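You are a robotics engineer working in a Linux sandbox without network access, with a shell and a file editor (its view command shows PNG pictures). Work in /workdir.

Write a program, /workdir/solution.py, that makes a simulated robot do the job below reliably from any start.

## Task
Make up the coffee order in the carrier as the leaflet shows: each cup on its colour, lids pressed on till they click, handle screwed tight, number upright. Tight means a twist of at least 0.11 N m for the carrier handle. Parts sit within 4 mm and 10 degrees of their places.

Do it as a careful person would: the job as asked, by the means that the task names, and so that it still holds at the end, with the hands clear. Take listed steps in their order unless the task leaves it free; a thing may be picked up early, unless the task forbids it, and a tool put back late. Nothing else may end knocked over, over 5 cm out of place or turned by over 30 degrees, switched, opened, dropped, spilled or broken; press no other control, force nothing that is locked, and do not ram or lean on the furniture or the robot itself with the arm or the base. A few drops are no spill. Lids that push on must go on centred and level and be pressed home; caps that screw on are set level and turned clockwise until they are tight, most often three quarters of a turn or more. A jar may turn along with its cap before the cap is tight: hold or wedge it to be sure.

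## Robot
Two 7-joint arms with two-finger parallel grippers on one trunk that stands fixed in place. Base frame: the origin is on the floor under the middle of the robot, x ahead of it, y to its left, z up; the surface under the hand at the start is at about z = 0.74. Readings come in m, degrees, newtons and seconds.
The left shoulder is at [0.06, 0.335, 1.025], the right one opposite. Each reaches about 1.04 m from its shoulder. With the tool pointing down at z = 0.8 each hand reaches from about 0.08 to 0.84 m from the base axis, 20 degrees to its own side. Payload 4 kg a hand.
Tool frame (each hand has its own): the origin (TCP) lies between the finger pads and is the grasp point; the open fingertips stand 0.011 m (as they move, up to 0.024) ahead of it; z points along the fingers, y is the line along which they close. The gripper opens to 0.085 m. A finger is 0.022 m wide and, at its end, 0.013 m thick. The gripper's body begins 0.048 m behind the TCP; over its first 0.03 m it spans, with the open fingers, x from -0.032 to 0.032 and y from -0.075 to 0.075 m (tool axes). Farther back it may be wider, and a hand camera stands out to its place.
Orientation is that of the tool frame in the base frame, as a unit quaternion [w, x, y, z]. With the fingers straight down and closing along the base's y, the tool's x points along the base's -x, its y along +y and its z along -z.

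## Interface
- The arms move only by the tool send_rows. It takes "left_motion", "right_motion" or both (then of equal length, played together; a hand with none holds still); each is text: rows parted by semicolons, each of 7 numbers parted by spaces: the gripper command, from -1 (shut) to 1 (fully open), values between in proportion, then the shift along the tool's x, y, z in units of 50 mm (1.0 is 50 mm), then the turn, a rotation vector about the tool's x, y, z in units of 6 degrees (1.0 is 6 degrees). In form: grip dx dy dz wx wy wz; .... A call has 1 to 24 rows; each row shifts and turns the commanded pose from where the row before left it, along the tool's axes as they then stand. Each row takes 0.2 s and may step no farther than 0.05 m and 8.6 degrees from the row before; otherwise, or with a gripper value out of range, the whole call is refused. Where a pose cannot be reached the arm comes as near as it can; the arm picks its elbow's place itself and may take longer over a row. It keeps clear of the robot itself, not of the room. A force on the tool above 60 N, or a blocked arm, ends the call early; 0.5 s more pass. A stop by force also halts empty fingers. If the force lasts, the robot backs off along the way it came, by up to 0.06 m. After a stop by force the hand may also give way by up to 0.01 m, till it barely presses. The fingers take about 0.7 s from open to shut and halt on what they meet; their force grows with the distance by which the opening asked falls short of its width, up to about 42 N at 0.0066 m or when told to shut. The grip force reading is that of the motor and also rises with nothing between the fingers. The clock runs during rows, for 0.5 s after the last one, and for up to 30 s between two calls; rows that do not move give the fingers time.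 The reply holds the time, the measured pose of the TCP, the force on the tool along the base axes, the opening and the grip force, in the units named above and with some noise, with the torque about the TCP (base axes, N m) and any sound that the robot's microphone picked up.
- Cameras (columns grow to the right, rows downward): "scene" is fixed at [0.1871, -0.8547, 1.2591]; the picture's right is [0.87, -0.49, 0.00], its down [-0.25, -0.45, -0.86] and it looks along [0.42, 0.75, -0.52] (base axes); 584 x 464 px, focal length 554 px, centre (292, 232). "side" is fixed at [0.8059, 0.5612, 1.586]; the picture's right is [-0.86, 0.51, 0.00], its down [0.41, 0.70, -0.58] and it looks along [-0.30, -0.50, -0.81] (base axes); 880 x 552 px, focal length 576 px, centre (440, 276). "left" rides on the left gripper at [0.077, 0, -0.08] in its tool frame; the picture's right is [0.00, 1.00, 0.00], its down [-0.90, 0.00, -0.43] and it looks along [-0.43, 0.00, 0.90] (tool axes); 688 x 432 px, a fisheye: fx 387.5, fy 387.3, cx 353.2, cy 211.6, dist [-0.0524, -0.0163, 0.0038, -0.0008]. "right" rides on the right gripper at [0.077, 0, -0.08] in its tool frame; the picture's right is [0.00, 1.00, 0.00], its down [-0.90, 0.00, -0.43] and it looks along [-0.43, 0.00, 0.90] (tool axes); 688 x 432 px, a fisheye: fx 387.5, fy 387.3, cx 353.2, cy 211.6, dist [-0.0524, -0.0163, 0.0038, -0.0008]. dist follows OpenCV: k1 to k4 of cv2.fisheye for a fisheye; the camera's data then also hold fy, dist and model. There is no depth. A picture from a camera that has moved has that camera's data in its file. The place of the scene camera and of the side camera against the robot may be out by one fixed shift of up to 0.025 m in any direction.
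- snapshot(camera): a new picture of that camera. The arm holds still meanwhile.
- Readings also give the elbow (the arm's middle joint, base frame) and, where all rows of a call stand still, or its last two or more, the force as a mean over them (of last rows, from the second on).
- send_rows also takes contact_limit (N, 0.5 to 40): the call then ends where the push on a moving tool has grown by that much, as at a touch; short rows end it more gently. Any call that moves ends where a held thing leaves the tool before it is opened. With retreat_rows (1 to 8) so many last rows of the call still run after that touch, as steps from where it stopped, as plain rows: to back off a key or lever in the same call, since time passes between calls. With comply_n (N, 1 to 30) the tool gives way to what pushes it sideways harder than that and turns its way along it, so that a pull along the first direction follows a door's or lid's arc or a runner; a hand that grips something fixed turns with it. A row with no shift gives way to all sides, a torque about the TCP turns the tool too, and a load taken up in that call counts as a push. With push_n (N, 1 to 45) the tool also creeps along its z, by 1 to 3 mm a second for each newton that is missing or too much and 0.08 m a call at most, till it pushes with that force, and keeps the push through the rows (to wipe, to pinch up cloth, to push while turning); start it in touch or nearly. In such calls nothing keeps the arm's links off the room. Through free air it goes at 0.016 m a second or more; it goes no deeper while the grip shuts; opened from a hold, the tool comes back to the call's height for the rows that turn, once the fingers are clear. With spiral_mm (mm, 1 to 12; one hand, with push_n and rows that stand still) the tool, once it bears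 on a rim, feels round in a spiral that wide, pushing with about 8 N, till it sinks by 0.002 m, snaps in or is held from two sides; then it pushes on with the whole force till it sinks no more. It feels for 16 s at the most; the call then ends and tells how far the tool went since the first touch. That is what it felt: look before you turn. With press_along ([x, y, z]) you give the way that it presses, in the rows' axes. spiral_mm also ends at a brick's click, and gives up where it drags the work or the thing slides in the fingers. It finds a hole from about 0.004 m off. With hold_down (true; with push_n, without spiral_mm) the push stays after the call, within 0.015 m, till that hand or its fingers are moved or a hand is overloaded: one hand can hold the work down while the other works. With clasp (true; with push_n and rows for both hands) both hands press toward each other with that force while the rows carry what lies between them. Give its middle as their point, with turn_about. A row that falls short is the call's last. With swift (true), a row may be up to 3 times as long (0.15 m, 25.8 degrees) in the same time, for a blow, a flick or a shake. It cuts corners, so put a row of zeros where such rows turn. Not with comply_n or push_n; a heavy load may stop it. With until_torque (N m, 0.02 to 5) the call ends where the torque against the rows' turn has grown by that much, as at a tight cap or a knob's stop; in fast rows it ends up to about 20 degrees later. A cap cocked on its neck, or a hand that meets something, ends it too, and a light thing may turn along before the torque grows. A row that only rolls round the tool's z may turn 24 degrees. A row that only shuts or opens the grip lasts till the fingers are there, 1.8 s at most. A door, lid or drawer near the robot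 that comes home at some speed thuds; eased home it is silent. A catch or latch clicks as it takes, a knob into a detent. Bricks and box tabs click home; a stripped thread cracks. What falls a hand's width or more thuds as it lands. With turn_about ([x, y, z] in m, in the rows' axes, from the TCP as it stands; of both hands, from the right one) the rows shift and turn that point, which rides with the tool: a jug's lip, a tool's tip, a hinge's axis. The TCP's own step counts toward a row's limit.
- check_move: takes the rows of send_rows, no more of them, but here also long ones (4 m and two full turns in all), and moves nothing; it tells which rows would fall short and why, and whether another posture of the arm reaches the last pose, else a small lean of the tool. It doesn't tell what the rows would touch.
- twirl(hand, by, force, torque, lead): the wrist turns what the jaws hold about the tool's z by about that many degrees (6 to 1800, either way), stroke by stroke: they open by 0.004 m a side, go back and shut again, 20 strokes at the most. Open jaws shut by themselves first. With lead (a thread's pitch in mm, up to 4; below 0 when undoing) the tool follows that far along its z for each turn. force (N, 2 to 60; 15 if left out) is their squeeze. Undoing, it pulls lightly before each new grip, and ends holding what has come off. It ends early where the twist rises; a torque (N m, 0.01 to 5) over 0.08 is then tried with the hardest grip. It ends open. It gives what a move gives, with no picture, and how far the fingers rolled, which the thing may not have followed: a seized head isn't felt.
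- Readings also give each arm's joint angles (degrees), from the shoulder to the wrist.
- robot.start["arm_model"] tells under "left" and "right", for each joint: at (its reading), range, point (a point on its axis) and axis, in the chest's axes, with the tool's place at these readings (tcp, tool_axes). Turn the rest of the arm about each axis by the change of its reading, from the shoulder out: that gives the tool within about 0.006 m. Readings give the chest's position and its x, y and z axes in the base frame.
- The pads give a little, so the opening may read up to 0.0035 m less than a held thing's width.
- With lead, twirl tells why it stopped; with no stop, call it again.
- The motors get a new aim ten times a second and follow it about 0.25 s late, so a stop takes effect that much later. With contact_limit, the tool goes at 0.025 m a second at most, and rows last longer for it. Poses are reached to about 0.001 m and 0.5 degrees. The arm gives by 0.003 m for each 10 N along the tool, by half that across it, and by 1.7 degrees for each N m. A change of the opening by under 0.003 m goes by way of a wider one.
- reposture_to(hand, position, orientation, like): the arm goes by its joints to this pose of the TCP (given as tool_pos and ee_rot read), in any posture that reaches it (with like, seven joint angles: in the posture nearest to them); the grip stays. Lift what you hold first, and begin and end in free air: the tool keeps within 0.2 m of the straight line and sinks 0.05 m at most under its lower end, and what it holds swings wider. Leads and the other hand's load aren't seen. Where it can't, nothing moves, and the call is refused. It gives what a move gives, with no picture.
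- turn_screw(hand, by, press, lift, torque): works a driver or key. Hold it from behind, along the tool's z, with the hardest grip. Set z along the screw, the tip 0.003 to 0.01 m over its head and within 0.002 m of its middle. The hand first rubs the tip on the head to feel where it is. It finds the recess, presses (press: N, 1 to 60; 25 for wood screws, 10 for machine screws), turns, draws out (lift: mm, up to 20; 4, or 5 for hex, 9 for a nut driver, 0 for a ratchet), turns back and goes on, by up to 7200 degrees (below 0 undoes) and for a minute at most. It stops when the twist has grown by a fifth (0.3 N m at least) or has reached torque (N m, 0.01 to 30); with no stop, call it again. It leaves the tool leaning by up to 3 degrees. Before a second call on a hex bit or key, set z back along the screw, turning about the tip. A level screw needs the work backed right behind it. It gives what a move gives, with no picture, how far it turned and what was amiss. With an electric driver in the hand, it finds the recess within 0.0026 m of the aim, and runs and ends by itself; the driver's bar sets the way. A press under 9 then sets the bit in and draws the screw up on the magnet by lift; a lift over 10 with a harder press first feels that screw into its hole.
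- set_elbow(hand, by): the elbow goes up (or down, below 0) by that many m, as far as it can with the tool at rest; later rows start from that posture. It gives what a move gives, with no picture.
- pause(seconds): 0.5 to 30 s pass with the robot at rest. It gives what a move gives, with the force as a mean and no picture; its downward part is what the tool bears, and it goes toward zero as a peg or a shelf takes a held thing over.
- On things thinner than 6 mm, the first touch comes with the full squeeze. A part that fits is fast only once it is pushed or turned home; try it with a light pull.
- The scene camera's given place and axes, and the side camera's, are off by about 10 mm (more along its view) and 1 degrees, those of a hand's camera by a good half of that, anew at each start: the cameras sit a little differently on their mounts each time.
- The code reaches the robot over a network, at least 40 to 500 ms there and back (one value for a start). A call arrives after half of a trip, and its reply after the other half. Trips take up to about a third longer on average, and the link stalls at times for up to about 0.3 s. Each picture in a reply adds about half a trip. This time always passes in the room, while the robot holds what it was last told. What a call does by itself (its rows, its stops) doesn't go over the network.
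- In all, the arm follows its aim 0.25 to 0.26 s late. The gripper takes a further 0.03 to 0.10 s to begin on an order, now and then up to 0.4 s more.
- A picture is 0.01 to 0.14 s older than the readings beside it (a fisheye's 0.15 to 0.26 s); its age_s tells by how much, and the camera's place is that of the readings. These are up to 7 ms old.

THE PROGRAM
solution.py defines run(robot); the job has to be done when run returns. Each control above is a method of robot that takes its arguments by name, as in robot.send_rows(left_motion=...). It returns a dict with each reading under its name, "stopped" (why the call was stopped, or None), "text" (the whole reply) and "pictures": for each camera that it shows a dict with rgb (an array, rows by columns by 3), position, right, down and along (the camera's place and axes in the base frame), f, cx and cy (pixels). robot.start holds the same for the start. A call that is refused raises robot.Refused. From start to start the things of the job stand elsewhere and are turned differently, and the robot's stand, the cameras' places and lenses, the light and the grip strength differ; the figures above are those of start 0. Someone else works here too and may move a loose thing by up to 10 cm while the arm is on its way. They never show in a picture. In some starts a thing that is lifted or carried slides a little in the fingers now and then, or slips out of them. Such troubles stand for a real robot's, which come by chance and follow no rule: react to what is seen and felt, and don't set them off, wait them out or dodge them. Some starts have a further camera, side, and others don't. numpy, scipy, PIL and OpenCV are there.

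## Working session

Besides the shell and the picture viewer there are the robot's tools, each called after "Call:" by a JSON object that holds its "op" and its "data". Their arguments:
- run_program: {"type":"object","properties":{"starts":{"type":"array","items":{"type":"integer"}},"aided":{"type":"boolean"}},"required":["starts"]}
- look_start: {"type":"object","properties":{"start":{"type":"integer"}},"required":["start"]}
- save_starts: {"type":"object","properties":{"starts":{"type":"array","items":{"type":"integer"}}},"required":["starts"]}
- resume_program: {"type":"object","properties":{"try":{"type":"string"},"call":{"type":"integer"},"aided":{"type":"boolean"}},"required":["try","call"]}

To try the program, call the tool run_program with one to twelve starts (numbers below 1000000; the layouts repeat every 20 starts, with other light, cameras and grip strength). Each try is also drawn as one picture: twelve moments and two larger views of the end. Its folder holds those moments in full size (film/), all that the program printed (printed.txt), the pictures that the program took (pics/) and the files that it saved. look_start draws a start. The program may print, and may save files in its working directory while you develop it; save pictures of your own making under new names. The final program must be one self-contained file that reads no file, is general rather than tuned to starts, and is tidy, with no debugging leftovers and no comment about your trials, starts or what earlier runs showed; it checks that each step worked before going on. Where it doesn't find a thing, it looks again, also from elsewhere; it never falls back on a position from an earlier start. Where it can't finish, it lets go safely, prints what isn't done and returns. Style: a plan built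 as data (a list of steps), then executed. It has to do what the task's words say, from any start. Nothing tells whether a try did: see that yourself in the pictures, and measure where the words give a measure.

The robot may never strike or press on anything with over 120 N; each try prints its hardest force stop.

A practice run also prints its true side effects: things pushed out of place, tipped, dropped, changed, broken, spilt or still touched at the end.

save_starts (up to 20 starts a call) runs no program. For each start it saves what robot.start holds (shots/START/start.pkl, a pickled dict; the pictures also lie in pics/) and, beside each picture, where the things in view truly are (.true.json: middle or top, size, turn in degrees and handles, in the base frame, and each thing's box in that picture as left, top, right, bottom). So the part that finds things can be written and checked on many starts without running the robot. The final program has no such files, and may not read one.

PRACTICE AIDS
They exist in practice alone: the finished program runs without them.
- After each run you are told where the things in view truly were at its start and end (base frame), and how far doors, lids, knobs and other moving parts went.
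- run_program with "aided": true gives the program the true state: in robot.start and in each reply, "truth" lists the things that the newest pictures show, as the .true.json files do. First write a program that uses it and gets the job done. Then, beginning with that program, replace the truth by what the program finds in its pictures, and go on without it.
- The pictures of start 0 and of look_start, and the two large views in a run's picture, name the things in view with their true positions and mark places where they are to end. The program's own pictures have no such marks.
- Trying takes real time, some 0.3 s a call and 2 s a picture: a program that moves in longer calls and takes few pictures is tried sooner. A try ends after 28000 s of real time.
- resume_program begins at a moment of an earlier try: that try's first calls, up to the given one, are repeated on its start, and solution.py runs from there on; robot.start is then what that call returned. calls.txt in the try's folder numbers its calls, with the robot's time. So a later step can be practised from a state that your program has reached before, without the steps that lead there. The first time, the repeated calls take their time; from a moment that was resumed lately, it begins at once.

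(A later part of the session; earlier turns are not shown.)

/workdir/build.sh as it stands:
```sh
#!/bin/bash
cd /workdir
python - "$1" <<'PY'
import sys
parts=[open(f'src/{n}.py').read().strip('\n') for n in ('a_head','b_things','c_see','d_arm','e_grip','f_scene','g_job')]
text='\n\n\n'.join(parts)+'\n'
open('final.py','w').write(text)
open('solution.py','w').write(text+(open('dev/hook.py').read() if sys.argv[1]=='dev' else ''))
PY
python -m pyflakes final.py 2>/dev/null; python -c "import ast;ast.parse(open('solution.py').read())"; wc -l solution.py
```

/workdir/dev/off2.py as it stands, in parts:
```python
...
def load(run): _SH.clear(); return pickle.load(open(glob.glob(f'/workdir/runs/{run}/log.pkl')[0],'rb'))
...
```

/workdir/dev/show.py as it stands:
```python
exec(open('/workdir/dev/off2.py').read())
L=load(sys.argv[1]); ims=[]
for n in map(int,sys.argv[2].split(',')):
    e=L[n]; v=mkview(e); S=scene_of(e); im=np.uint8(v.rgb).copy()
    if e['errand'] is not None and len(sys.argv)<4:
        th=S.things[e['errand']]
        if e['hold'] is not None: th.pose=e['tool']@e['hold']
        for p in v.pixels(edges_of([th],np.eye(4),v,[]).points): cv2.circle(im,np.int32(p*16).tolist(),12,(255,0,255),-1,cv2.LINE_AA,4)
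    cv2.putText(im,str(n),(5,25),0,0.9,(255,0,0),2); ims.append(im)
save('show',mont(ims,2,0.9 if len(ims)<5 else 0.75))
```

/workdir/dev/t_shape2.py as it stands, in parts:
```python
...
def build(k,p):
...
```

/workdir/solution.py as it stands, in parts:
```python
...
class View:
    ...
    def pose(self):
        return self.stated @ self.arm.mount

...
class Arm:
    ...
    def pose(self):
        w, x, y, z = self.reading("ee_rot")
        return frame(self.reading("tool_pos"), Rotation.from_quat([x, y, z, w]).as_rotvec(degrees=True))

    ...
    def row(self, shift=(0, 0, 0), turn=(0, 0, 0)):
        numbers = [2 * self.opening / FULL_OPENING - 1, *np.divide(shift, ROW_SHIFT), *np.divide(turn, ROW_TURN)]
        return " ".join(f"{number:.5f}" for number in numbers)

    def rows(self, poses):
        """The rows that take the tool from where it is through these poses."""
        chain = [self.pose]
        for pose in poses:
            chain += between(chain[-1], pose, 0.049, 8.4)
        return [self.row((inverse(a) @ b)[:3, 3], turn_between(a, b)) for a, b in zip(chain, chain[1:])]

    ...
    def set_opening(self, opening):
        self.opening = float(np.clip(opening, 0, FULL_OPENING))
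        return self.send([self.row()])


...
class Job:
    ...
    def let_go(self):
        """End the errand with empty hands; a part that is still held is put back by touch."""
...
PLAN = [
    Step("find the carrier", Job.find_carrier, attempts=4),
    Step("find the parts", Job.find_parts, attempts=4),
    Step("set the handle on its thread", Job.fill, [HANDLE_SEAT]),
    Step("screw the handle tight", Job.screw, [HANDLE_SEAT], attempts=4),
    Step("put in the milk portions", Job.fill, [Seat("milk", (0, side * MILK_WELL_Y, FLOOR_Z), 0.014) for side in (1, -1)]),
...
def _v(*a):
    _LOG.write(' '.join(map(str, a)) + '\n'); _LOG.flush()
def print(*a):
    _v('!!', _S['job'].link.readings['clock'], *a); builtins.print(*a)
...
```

```bash
cd /workdir && grep -l "left the tool" runs/*/printed.txt runs/*/verbose.txt 2>/dev/null | cut -d/ -f2 | sort -u | tr '\n' ' '; echo; grep -H "left the tool\|slipped" runs/*/printed.txt | cut -c1-150; grep -n -A22 "^tag ->" runs/022_start118/verbose.txt | cut -c1-200 | head -40; python dev/show.py 022_start118 93,94,95,96,97,98
```

```text
009_start112 012_start112 013_start112 022_start118 
runs/009_start112/printed.txt:    > send_rows 163.1 ['stopped in row 8 (left hand): the held thing left the tool; the commanded pose is now the measur
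runs/009_start112/printed.txt:TROUBLE the left hand did not arrive (stopped in row 8 (left hand): the held thing left the tool; the commanded pose is 
runs/012_start112/printed.txt:put each cup on its colour: the left hand did not arrive: stopped in row 8 (left hand): the held thing left the tool; th
runs/013_start112/printed.txt:441.3 [0.7089, 0.3816, 0.9371] 0.0549 0.0 stopped in row 8 (left hand): the held thing left the tool; the comman []
runs/022_start118/printed.txt:put in the number tag: the right hand did not arrive: stopped in row 8 (right hand): the held thing left the tool; the c
275:tag ->  (0, -0.101, 0.005) right p8 score 3.2 712.7
276-  look 93 right 715.8 [ 0.749 -0.144  0.904] h6 p7 [ 19  59  12  36 -10  77  -5]
277-     track caddy True [0.86] by [ 0.7  0.1 -0. ] err [-1.   0.3  1.7] tilt 0.0/0 yaw 0.8
278-     track tag True [0.76] by [ 0.1 -0.  -0. ] err [-1.2  0.1  0.2] tilt 0.4/0 yaw 0.9
279-  look 94 right 718.5 [ 0.751 -0.141  0.848] h6 p8 [ 19  61  12  42 -10  69  -5]
280-     track caddy True [0.73] by [-0.1 -0.1  0. ] err [-1.2  0.3  1.7] tilt 0.0/0 yaw 0.8
281-     track tag True [0.81] by [ 0.1 -0.  -0. ] err [-1.2  0.   0.2] tilt 1.0/0 yaw 0.5
282-    gripped 0.0501 9.9
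283-  look 95 right 723.2 [ 0.751 -0.142  0.813] h6 p7 [ 19  63  11  43 -10  66  -5]
284-    > send_rows 726.5 ['stopped in row 8 (right hand): the held thing left the tool; the commanded pose is now the']
285-!! 726.5 put in the number tag: the right hand did not arrive: stopped in row 8 (right hand): the held thing left the tool; the commanded pose is now the measured one
286-  look 96 right 731.9 [ 0.776 -0.178  0.945] h12 p10 [ 14  59  12  28 -11  82   3]
287-     track caddy True [0.84] by [-1.6 -0.   0. ] err [-1.7  0.2  1.7] tilt 0.0/0 yaw 0.2
288-  look 97 right 735.3 [0.572 0.071 0.949] h39 p10 [41 44  7 59 -6 67  4]
289-     track carrier True [0.73] by [ 0.2 -0.7 -0. ] err [-1.5 -0.3  0.7] tilt 0.0/0 yaw -0.3
290-  look 98 right 739.5 [ 0.744 -0.127  0.956] h17 p10 [19 54 11 36 -9 79  4]
291-     track tag True [0.83] by [ 0.2  0.9 -0. ] err [-1.9  0.8  0.2] tilt 1.4/0 yaw 0.1
292:tag ->  (0, -0.101, 0.005) right p19 score 2.0 739.5
293-  look 99 right 741.9 [ 0.747 -0.141  0.911] h6 p19 [23 48 14 60 -9 53 -5]
294-     track caddy True [0.77] by [ 0.3 -0.5  0. ] err [-1.4 -0.3  1.7] tilt 0.0/0 yaw 0.3
295-     track tag True [0.85] by [-0.2 -0.2  0. ] err [-1.9  0.2  0.2] tilt 0.9/0 yaw 0.1
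296-  look 100 right 744.1 [ 0.747 -0.14   0.847] h6 p19 [ 22  52  12  65 -10  44  -4]
297-     track caddy True [0.78] by [-0.1  0.3  0. ] err [-1.5  0.1  1.7] tilt 0.0/0 yaw 0.3
298-     track tag True [0.86] by [-0.1 -0.   0. ] err [-2.1  0.5  0.2] tilt 0.8/0 yaw 0.1
299-    gripped 0.0498 11.1
300-  look 101 right 748.7 [ 0.746 -0.14   0.814] h6 p19 [ 23  55  14  66 -12  41  -3]
301-  look 102 right 755.9 [0.454 0.058 0.861] h1 p20 [ 71  38  29  96  -4  35 -45]
302-     track_held tag None ['slide 0.0 x0.0 t0.3', 0.83] by [0.4 0.2 0. ] err [-2.   0.4  0.5] tilt 0.3/1 yaw 0.7
303-     track carrier True [0.74] by [-0.3  0.9  0. ] err [-1.8  0.6  0.7] tilt 0.0/0 yaw -0.2
304-    > send_rows 765.2 ['stopped in row 9 (right hand): ']
305-    lowered [-0.5 -0.7  0. ] 765.2
306-  look 103 right 767.5 [0.452 0.058 0.84 ] h1 p20 [ 71  40  28  98  -5  32 -46]
307-     track carrier True [0.74] by [0.4 0.  0. ] err [-1.3  0.6  0.7] tilt 0.0/0 yaw -0.2
308-     track tag True [0.77] by [ 0.1  0.1 -0. ] err [-1.7 -0.1  0.2] tilt 0.7/0 yaw 0.9
309-  look 104 left 782.8 [0.529 0.047 0.951] h-139 p10 [  3  48 -49  67  24  79  91]
310-  look 105 left 787.1 [0.56  0.051 0.952] h-29 p10 [ 18  34 -18  79  13  58  -9]
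311-  look 106 left 791.6 [0.547 0.078 0.952] h81 p10 [  39   39   13   68    1   76 -110]
312-     track carrier True [0.7] by [ 0.8 -1.4  0. ] err [-0.6 -0.7  0.7] tilt 0.0/0 yaw -0.9
313-     track tag True [0.75] by [-0.1  0.1  0. ] err [-1.1 -0.3  0.2] tilt 0.7/0 yaw 0.2
314-     track carrier True [0.7] by [ 0. -0.  0.] err [-0.6 -0.7  0.7] tilt 0.0/0 yaw -0.9
```

View /workdir/v/show.png

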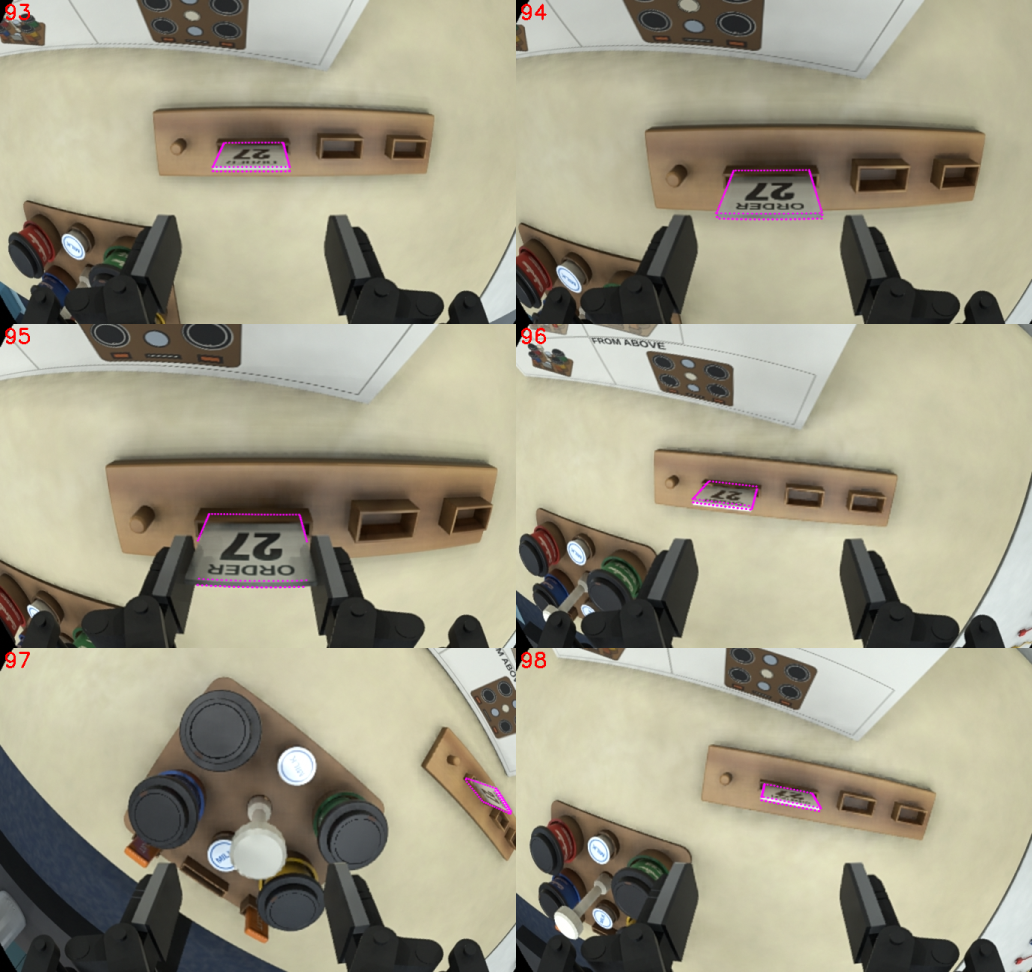

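```bash
cd /workdir && grep -h "twist" runs/02[12]*/verbose.txt | awk '$2>0.16{printf "%s ",$2}'; echo; grep -h "crack\|thud" runs/0[12]*/verbose.txt | head -5; cat > dev/hook_drop.py <<'E'

# ---- forced drops, to practise the recovery
_send = Arm.send
def _dropping(self, rows, **options):
    if self.load and _DROP.get(self.load.kind) and len(rows) > 8 and not options and self.holding:
        share = _DROP[self.load.kind].pop(0)
        if share:
            _send(self, rows[:int(len(rows) * share)])
            was = self.opening; self.set_opening(was + 0.016); _send(self, [self.row()] * 2)
            _v('  FORCED DROP', self.load.name, np.round(self.pose[:3, 3], 3)); self.set_opening(was)
            return {"stopped": "forced drop"}
    return _send(self, rows, **options)
Arm.send = _dropping
_carry_out = Job.carry_out
def _go_on(self, step):
    if not _carry_out(self, step):
        print('FAILED', step.title)
        try:
            if self.errand: self.let_go()
        except Trouble: pass
        self.errand = None
    return True
Job.carry_out = _go_on
E
cat > dev/drop.sh <<'E'
#!/bin/bash
# usage: drop.sh "dict of drops" "plan indices"
cd /workdir; ./build.sh dev >/dev/null
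echo "_DROP = $1" >> solution.py; echo "PLAN = [PLAN[i] for i in $2]" >> solution.py; cat dev/hook_drop.py >> solution.py
E
chmod +x dev/drop.sh; dev/drop.sh "{'handle':[0.4],'milk':[0.4],'biscuit':[0.4,0,0.55],'tag':[0.45]}" "[0,1,2,4,7,8]"; tail -30 solution.py | head -8
```

```text
0.417 0.168 0.163 0.183 0.170 0.163 0.168 0.168 
    > reposture_to 182.0 ['heard: thud']
_run = run
def run(robot):
    try: _run(robot)
    except Exception: _v(traceback.format_exc()); raise
    finally: pickle.dump(_SHOTS, open('log.pkl', 'wb'))
_DROP = {'handle':[0.4],'milk':[0.4],'biscuit':[0.4,0,0.55],'tag':[0.45]}
PLAN = [PLAN[i] for i in [0,1,2,4,7,8]]
```

Call:
{"op": "run_program", "data": {"starts": [110,114], "aided": true}}

```text
start 110: the program ran to its end; ended at 976 s after 548 calls; force stops 0; side effects: none; picture: runs/023_start110/film.png
truly, at the start (base frame, m): cup carrier middle [0.506, -0.107, 0.754], turned -87.0 degrees; red espresso cup middle [0.507, 0.106, 0.771], turned 19.0 degrees; green espresso cup middle [0.712, 0.047, 0.771], turned 28.0 degrees; blue espresso cup middle [0.484, 0.258, 0.771], turned 99.0 degrees; yellow espresso cup middle [0.7, 0.236, 0.771], turned -118.0 degrees; milk portion middle [0.652, 0.137, 0.753], turned -20.0 degrees; wrapped biscuit middle [0.628, -0.402, 0.784], turned -91.0 degrees; milk portion middle [0.391, 0.238, 0.753], turned 95.0 degrees; wrapped biscuit middle [0.626, -0.467, 0.784], turned -91.0 degrees; number tag middle [0.629, -0.33, 0.784], turned -91.0 degrees; espresso lid middle [0.705, -0.17, 0.748], turned -126.0 degrees; espresso lid middle [0.458, -0.435, 0.748], turned -97.0 degrees; espresso lid middle [0.749, -0.421, 0.748], turned 105.0 degrees; espresso lid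 middle [0.465, -0.558, 0.748], turned 66.0 degrees; carrier handle middle [0.415, -0.323, 0.797], turned -24.0 degrees; wooden caddy middle [0.628, -0.372, 0.755], turned -91.0 degrees
truly, at the end (base frame, m): cup carrier middle [0.506, -0.107, 0.754], turned -87.0 degrees; red espresso cup middle [0.507, 0.106, 0.771], turned 19.0 degrees; green espresso cup middle [0.712, 0.047, 0.771], turned 28.0 degrees; blue espresso cup middle [0.484, 0.258, 0.771], turned 99.0 degrees; yellow espresso cup middle [0.7, 0.236, 0.771], turned -118.0 degrees; milk portion middle [0.58, -0.103, 0.758], turned -68.0 degrees; wrapped biscuit middle [0.425, -0.185, 0.775], turned -87.0 degrees; milk portion middle [0.462, -0.109, 0.758], turned 121.0 degrees; wrapped biscuit middle [0.504, -0.362, 0.745], turned -89.0 degrees; number tag middle [0.535, -0.264, 0.77], turned -89.0 degrees; espresso lid middle [0.705, -0.17, 0.748], turned -126.0 degrees; espresso lid middle [0.458, -0.435, 0.748], turned -97.0 degrees; espresso lid middle [0.749, -0.421, 0.748], turned 105.0 degrees; espresso lid middle [0.465, -0.558, 0.748], turned 66.0 degrees; carrier handle middle [0.521, -0.106, 0.815], turned 2.0 degrees; hazelnut syrup bottle middle [0.5, 0.75, 0.812], turned -90.0 degrees
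set the handle on its thread: the right hand did not arrive: forced drop
put in the milk portions: the left hand did not arrive: forced drop
put in the biscuits: the right hand did not arrive: forced drop
put in the biscuits: the biscuit is not under the hand
put in the biscuits: the biscuit is not under the hand
put in the biscuits: the biscuit is not under the hand
put in the biscuits: the biscuit is not under the hand
put in the biscuits: the biscuit is not under the hand
put in the biscuits: the fingers did not close on the biscuit
put in the biscuits: the biscuit is not under the hand
FAILED put in the biscuits
put in the number tag: the right hand did not arrive: forced drop
put in the number tag: the tag is not to be seen
put in the number tag: the fingers did not close on the tag
put in the number tag: the tag is not under the hand
put in the number tag: the right hand falls short
put in the number tag: the tag is not under the hand
put in the number tag: the right hand falls short
put in the number tag: the tag is not under the hand
FAILED put in the number tag
The order is made up.

start 114: the program ran to its end; ended at 798 s after 475 calls; force stops 0; side effects: none; picture: runs/023_start114/film.png
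truly, at the start (base frame, m): cup carrier middle [0.46, -0.051, 0.754], turned 96.0 degrees; red espresso cup middle [0.411, 0.301, 0.771], turned 72.0 degrees; green espresso cup middle [0.633, 0.091, 0.771], turned 76.0 degrees; blue espresso cup middle [0.552, 0.24, 0.771], turned -138.0 degrees; yellow espresso cup middle [0.446, 0.185, 0.771], turned -175.0 degrees; milk portion middle [0.36, 0.113, 0.753], turned -90.0 degrees; wrapped biscuit middle [0.623, -0.359, 0.784], turned -89.0 degrees; milk portion middle [0.73, 0.239, 0.753], turned 102.0 degrees; wrapped biscuit middle [0.625, -0.424, 0.784], turned -89.0 degrees; number tag middle [0.621, -0.287, 0.784], turned -89.0 degrees; espresso lid middle [0.417, -0.242, 0.748], turned -107.0 degrees; espresso lid middle [0.42, -0.474, 0.748], turned -75.0 degrees; espresso lid middle [0.522, -0.373, 0.748], turned -80.0 degrees; espresso lid middle [0.712, -0.409, 0.748], turned -166.0 degrees; carrier handle middle [0.66, -0.033, 0.797], turned -9.0 degrees; wooden caddy middle [0.622, -0.329, 0.755], turned -89.0 degrees
truly, at the end (base frame, m): cup carrier middle [0.46, -0.052, 0.754], turned 96.0 degrees; red espresso cup middle [0.411, 0.301, 0.771], turned 72.0 degrees; green espresso cup middle [0.633, 0.091, 0.771], turned 76.0 degrees; blue espresso cup middle [0.552, 0.24, 0.771], turned -138.0 degrees; yellow espresso cup middle [0.446, 0.185, 0.771], turned -175.0 degrees; milk portion middle [0.336, 0.13, 0.753], turned 103.0 degrees; wrapped biscuit middle [0.537, 0.03, 0.775], turned 97.0 degrees; milk portion middle [0.502, -0.047, 0.758], turned 52.0 degrees; wrapped biscuit middle [0.53, -0.283, 0.745], turned -5.0 degrees; number tag middle [0.628, -0.165, 0.77], turned -15.0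 degrees; espresso lid middle [0.417, -0.242, 0.748], turned -107.0 degrees; espresso lid middle [0.42, -0.474, 0.748], turned -75.0 degrees; espresso lid middle [0.522, -0.372, 0.748], turned -80.0 degrees; espresso lid middle [0.712, -0.409, 0.748], turned -166.0 degrees; carrier handle middle [0.445, -0.053, 0.815], turned -19.0 degrees; hazelnut syrup bottle middle [0.5, 0.8, 0.812], turned -90.0 degrees
set the handle on its thread: the right hand did not arrive: forced drop
put in the milk portions: the milk has been moved
put in the milk portions: the left hand did not arrive: forced drop
put in the milk portions: the milk is not under the hand
put in the milk portions: the fingers did not close on the milk
put in the milk portions: the milk is not under the hand
put in the milk portions: the milk is not under the hand
put in the milk portions: the milk is not under the hand
put in the milk portions: the milk is not under the hand
FAILED put in the milk portions
put in the biscuits: the right hand did not arrive: forced drop
put in the biscuits: no hand can bring a biscuit to its place
put in the biscuits: no hand can bring a biscuit to its place
put in the biscuits: no hand can bring a biscuit to its place
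put in the biscuits: no hand can bring a biscuit to its place
put in the biscuits: no hand can bring a biscuit to its place
put in the biscuits: no hand can bring a biscuit to its place
put in the biscuits: no hand can bring a biscuit to its place
FAILED put in the biscuits
put in the number tag: the right hand did not arrive: forced drop
put in the number tag: the fingers did not close on the tag
put in the number tag: the right hand falls short
put in the number tag: the fingers did not close on the tag
put in the number tag: the fingers did not close on the tag
put in the number tag: the fingers did not close on the tag
put in the number tag: the tag is not under the hand
put in the number tag: the tag is not under the hand
FAILED put in the number tag
The order is made up.
```

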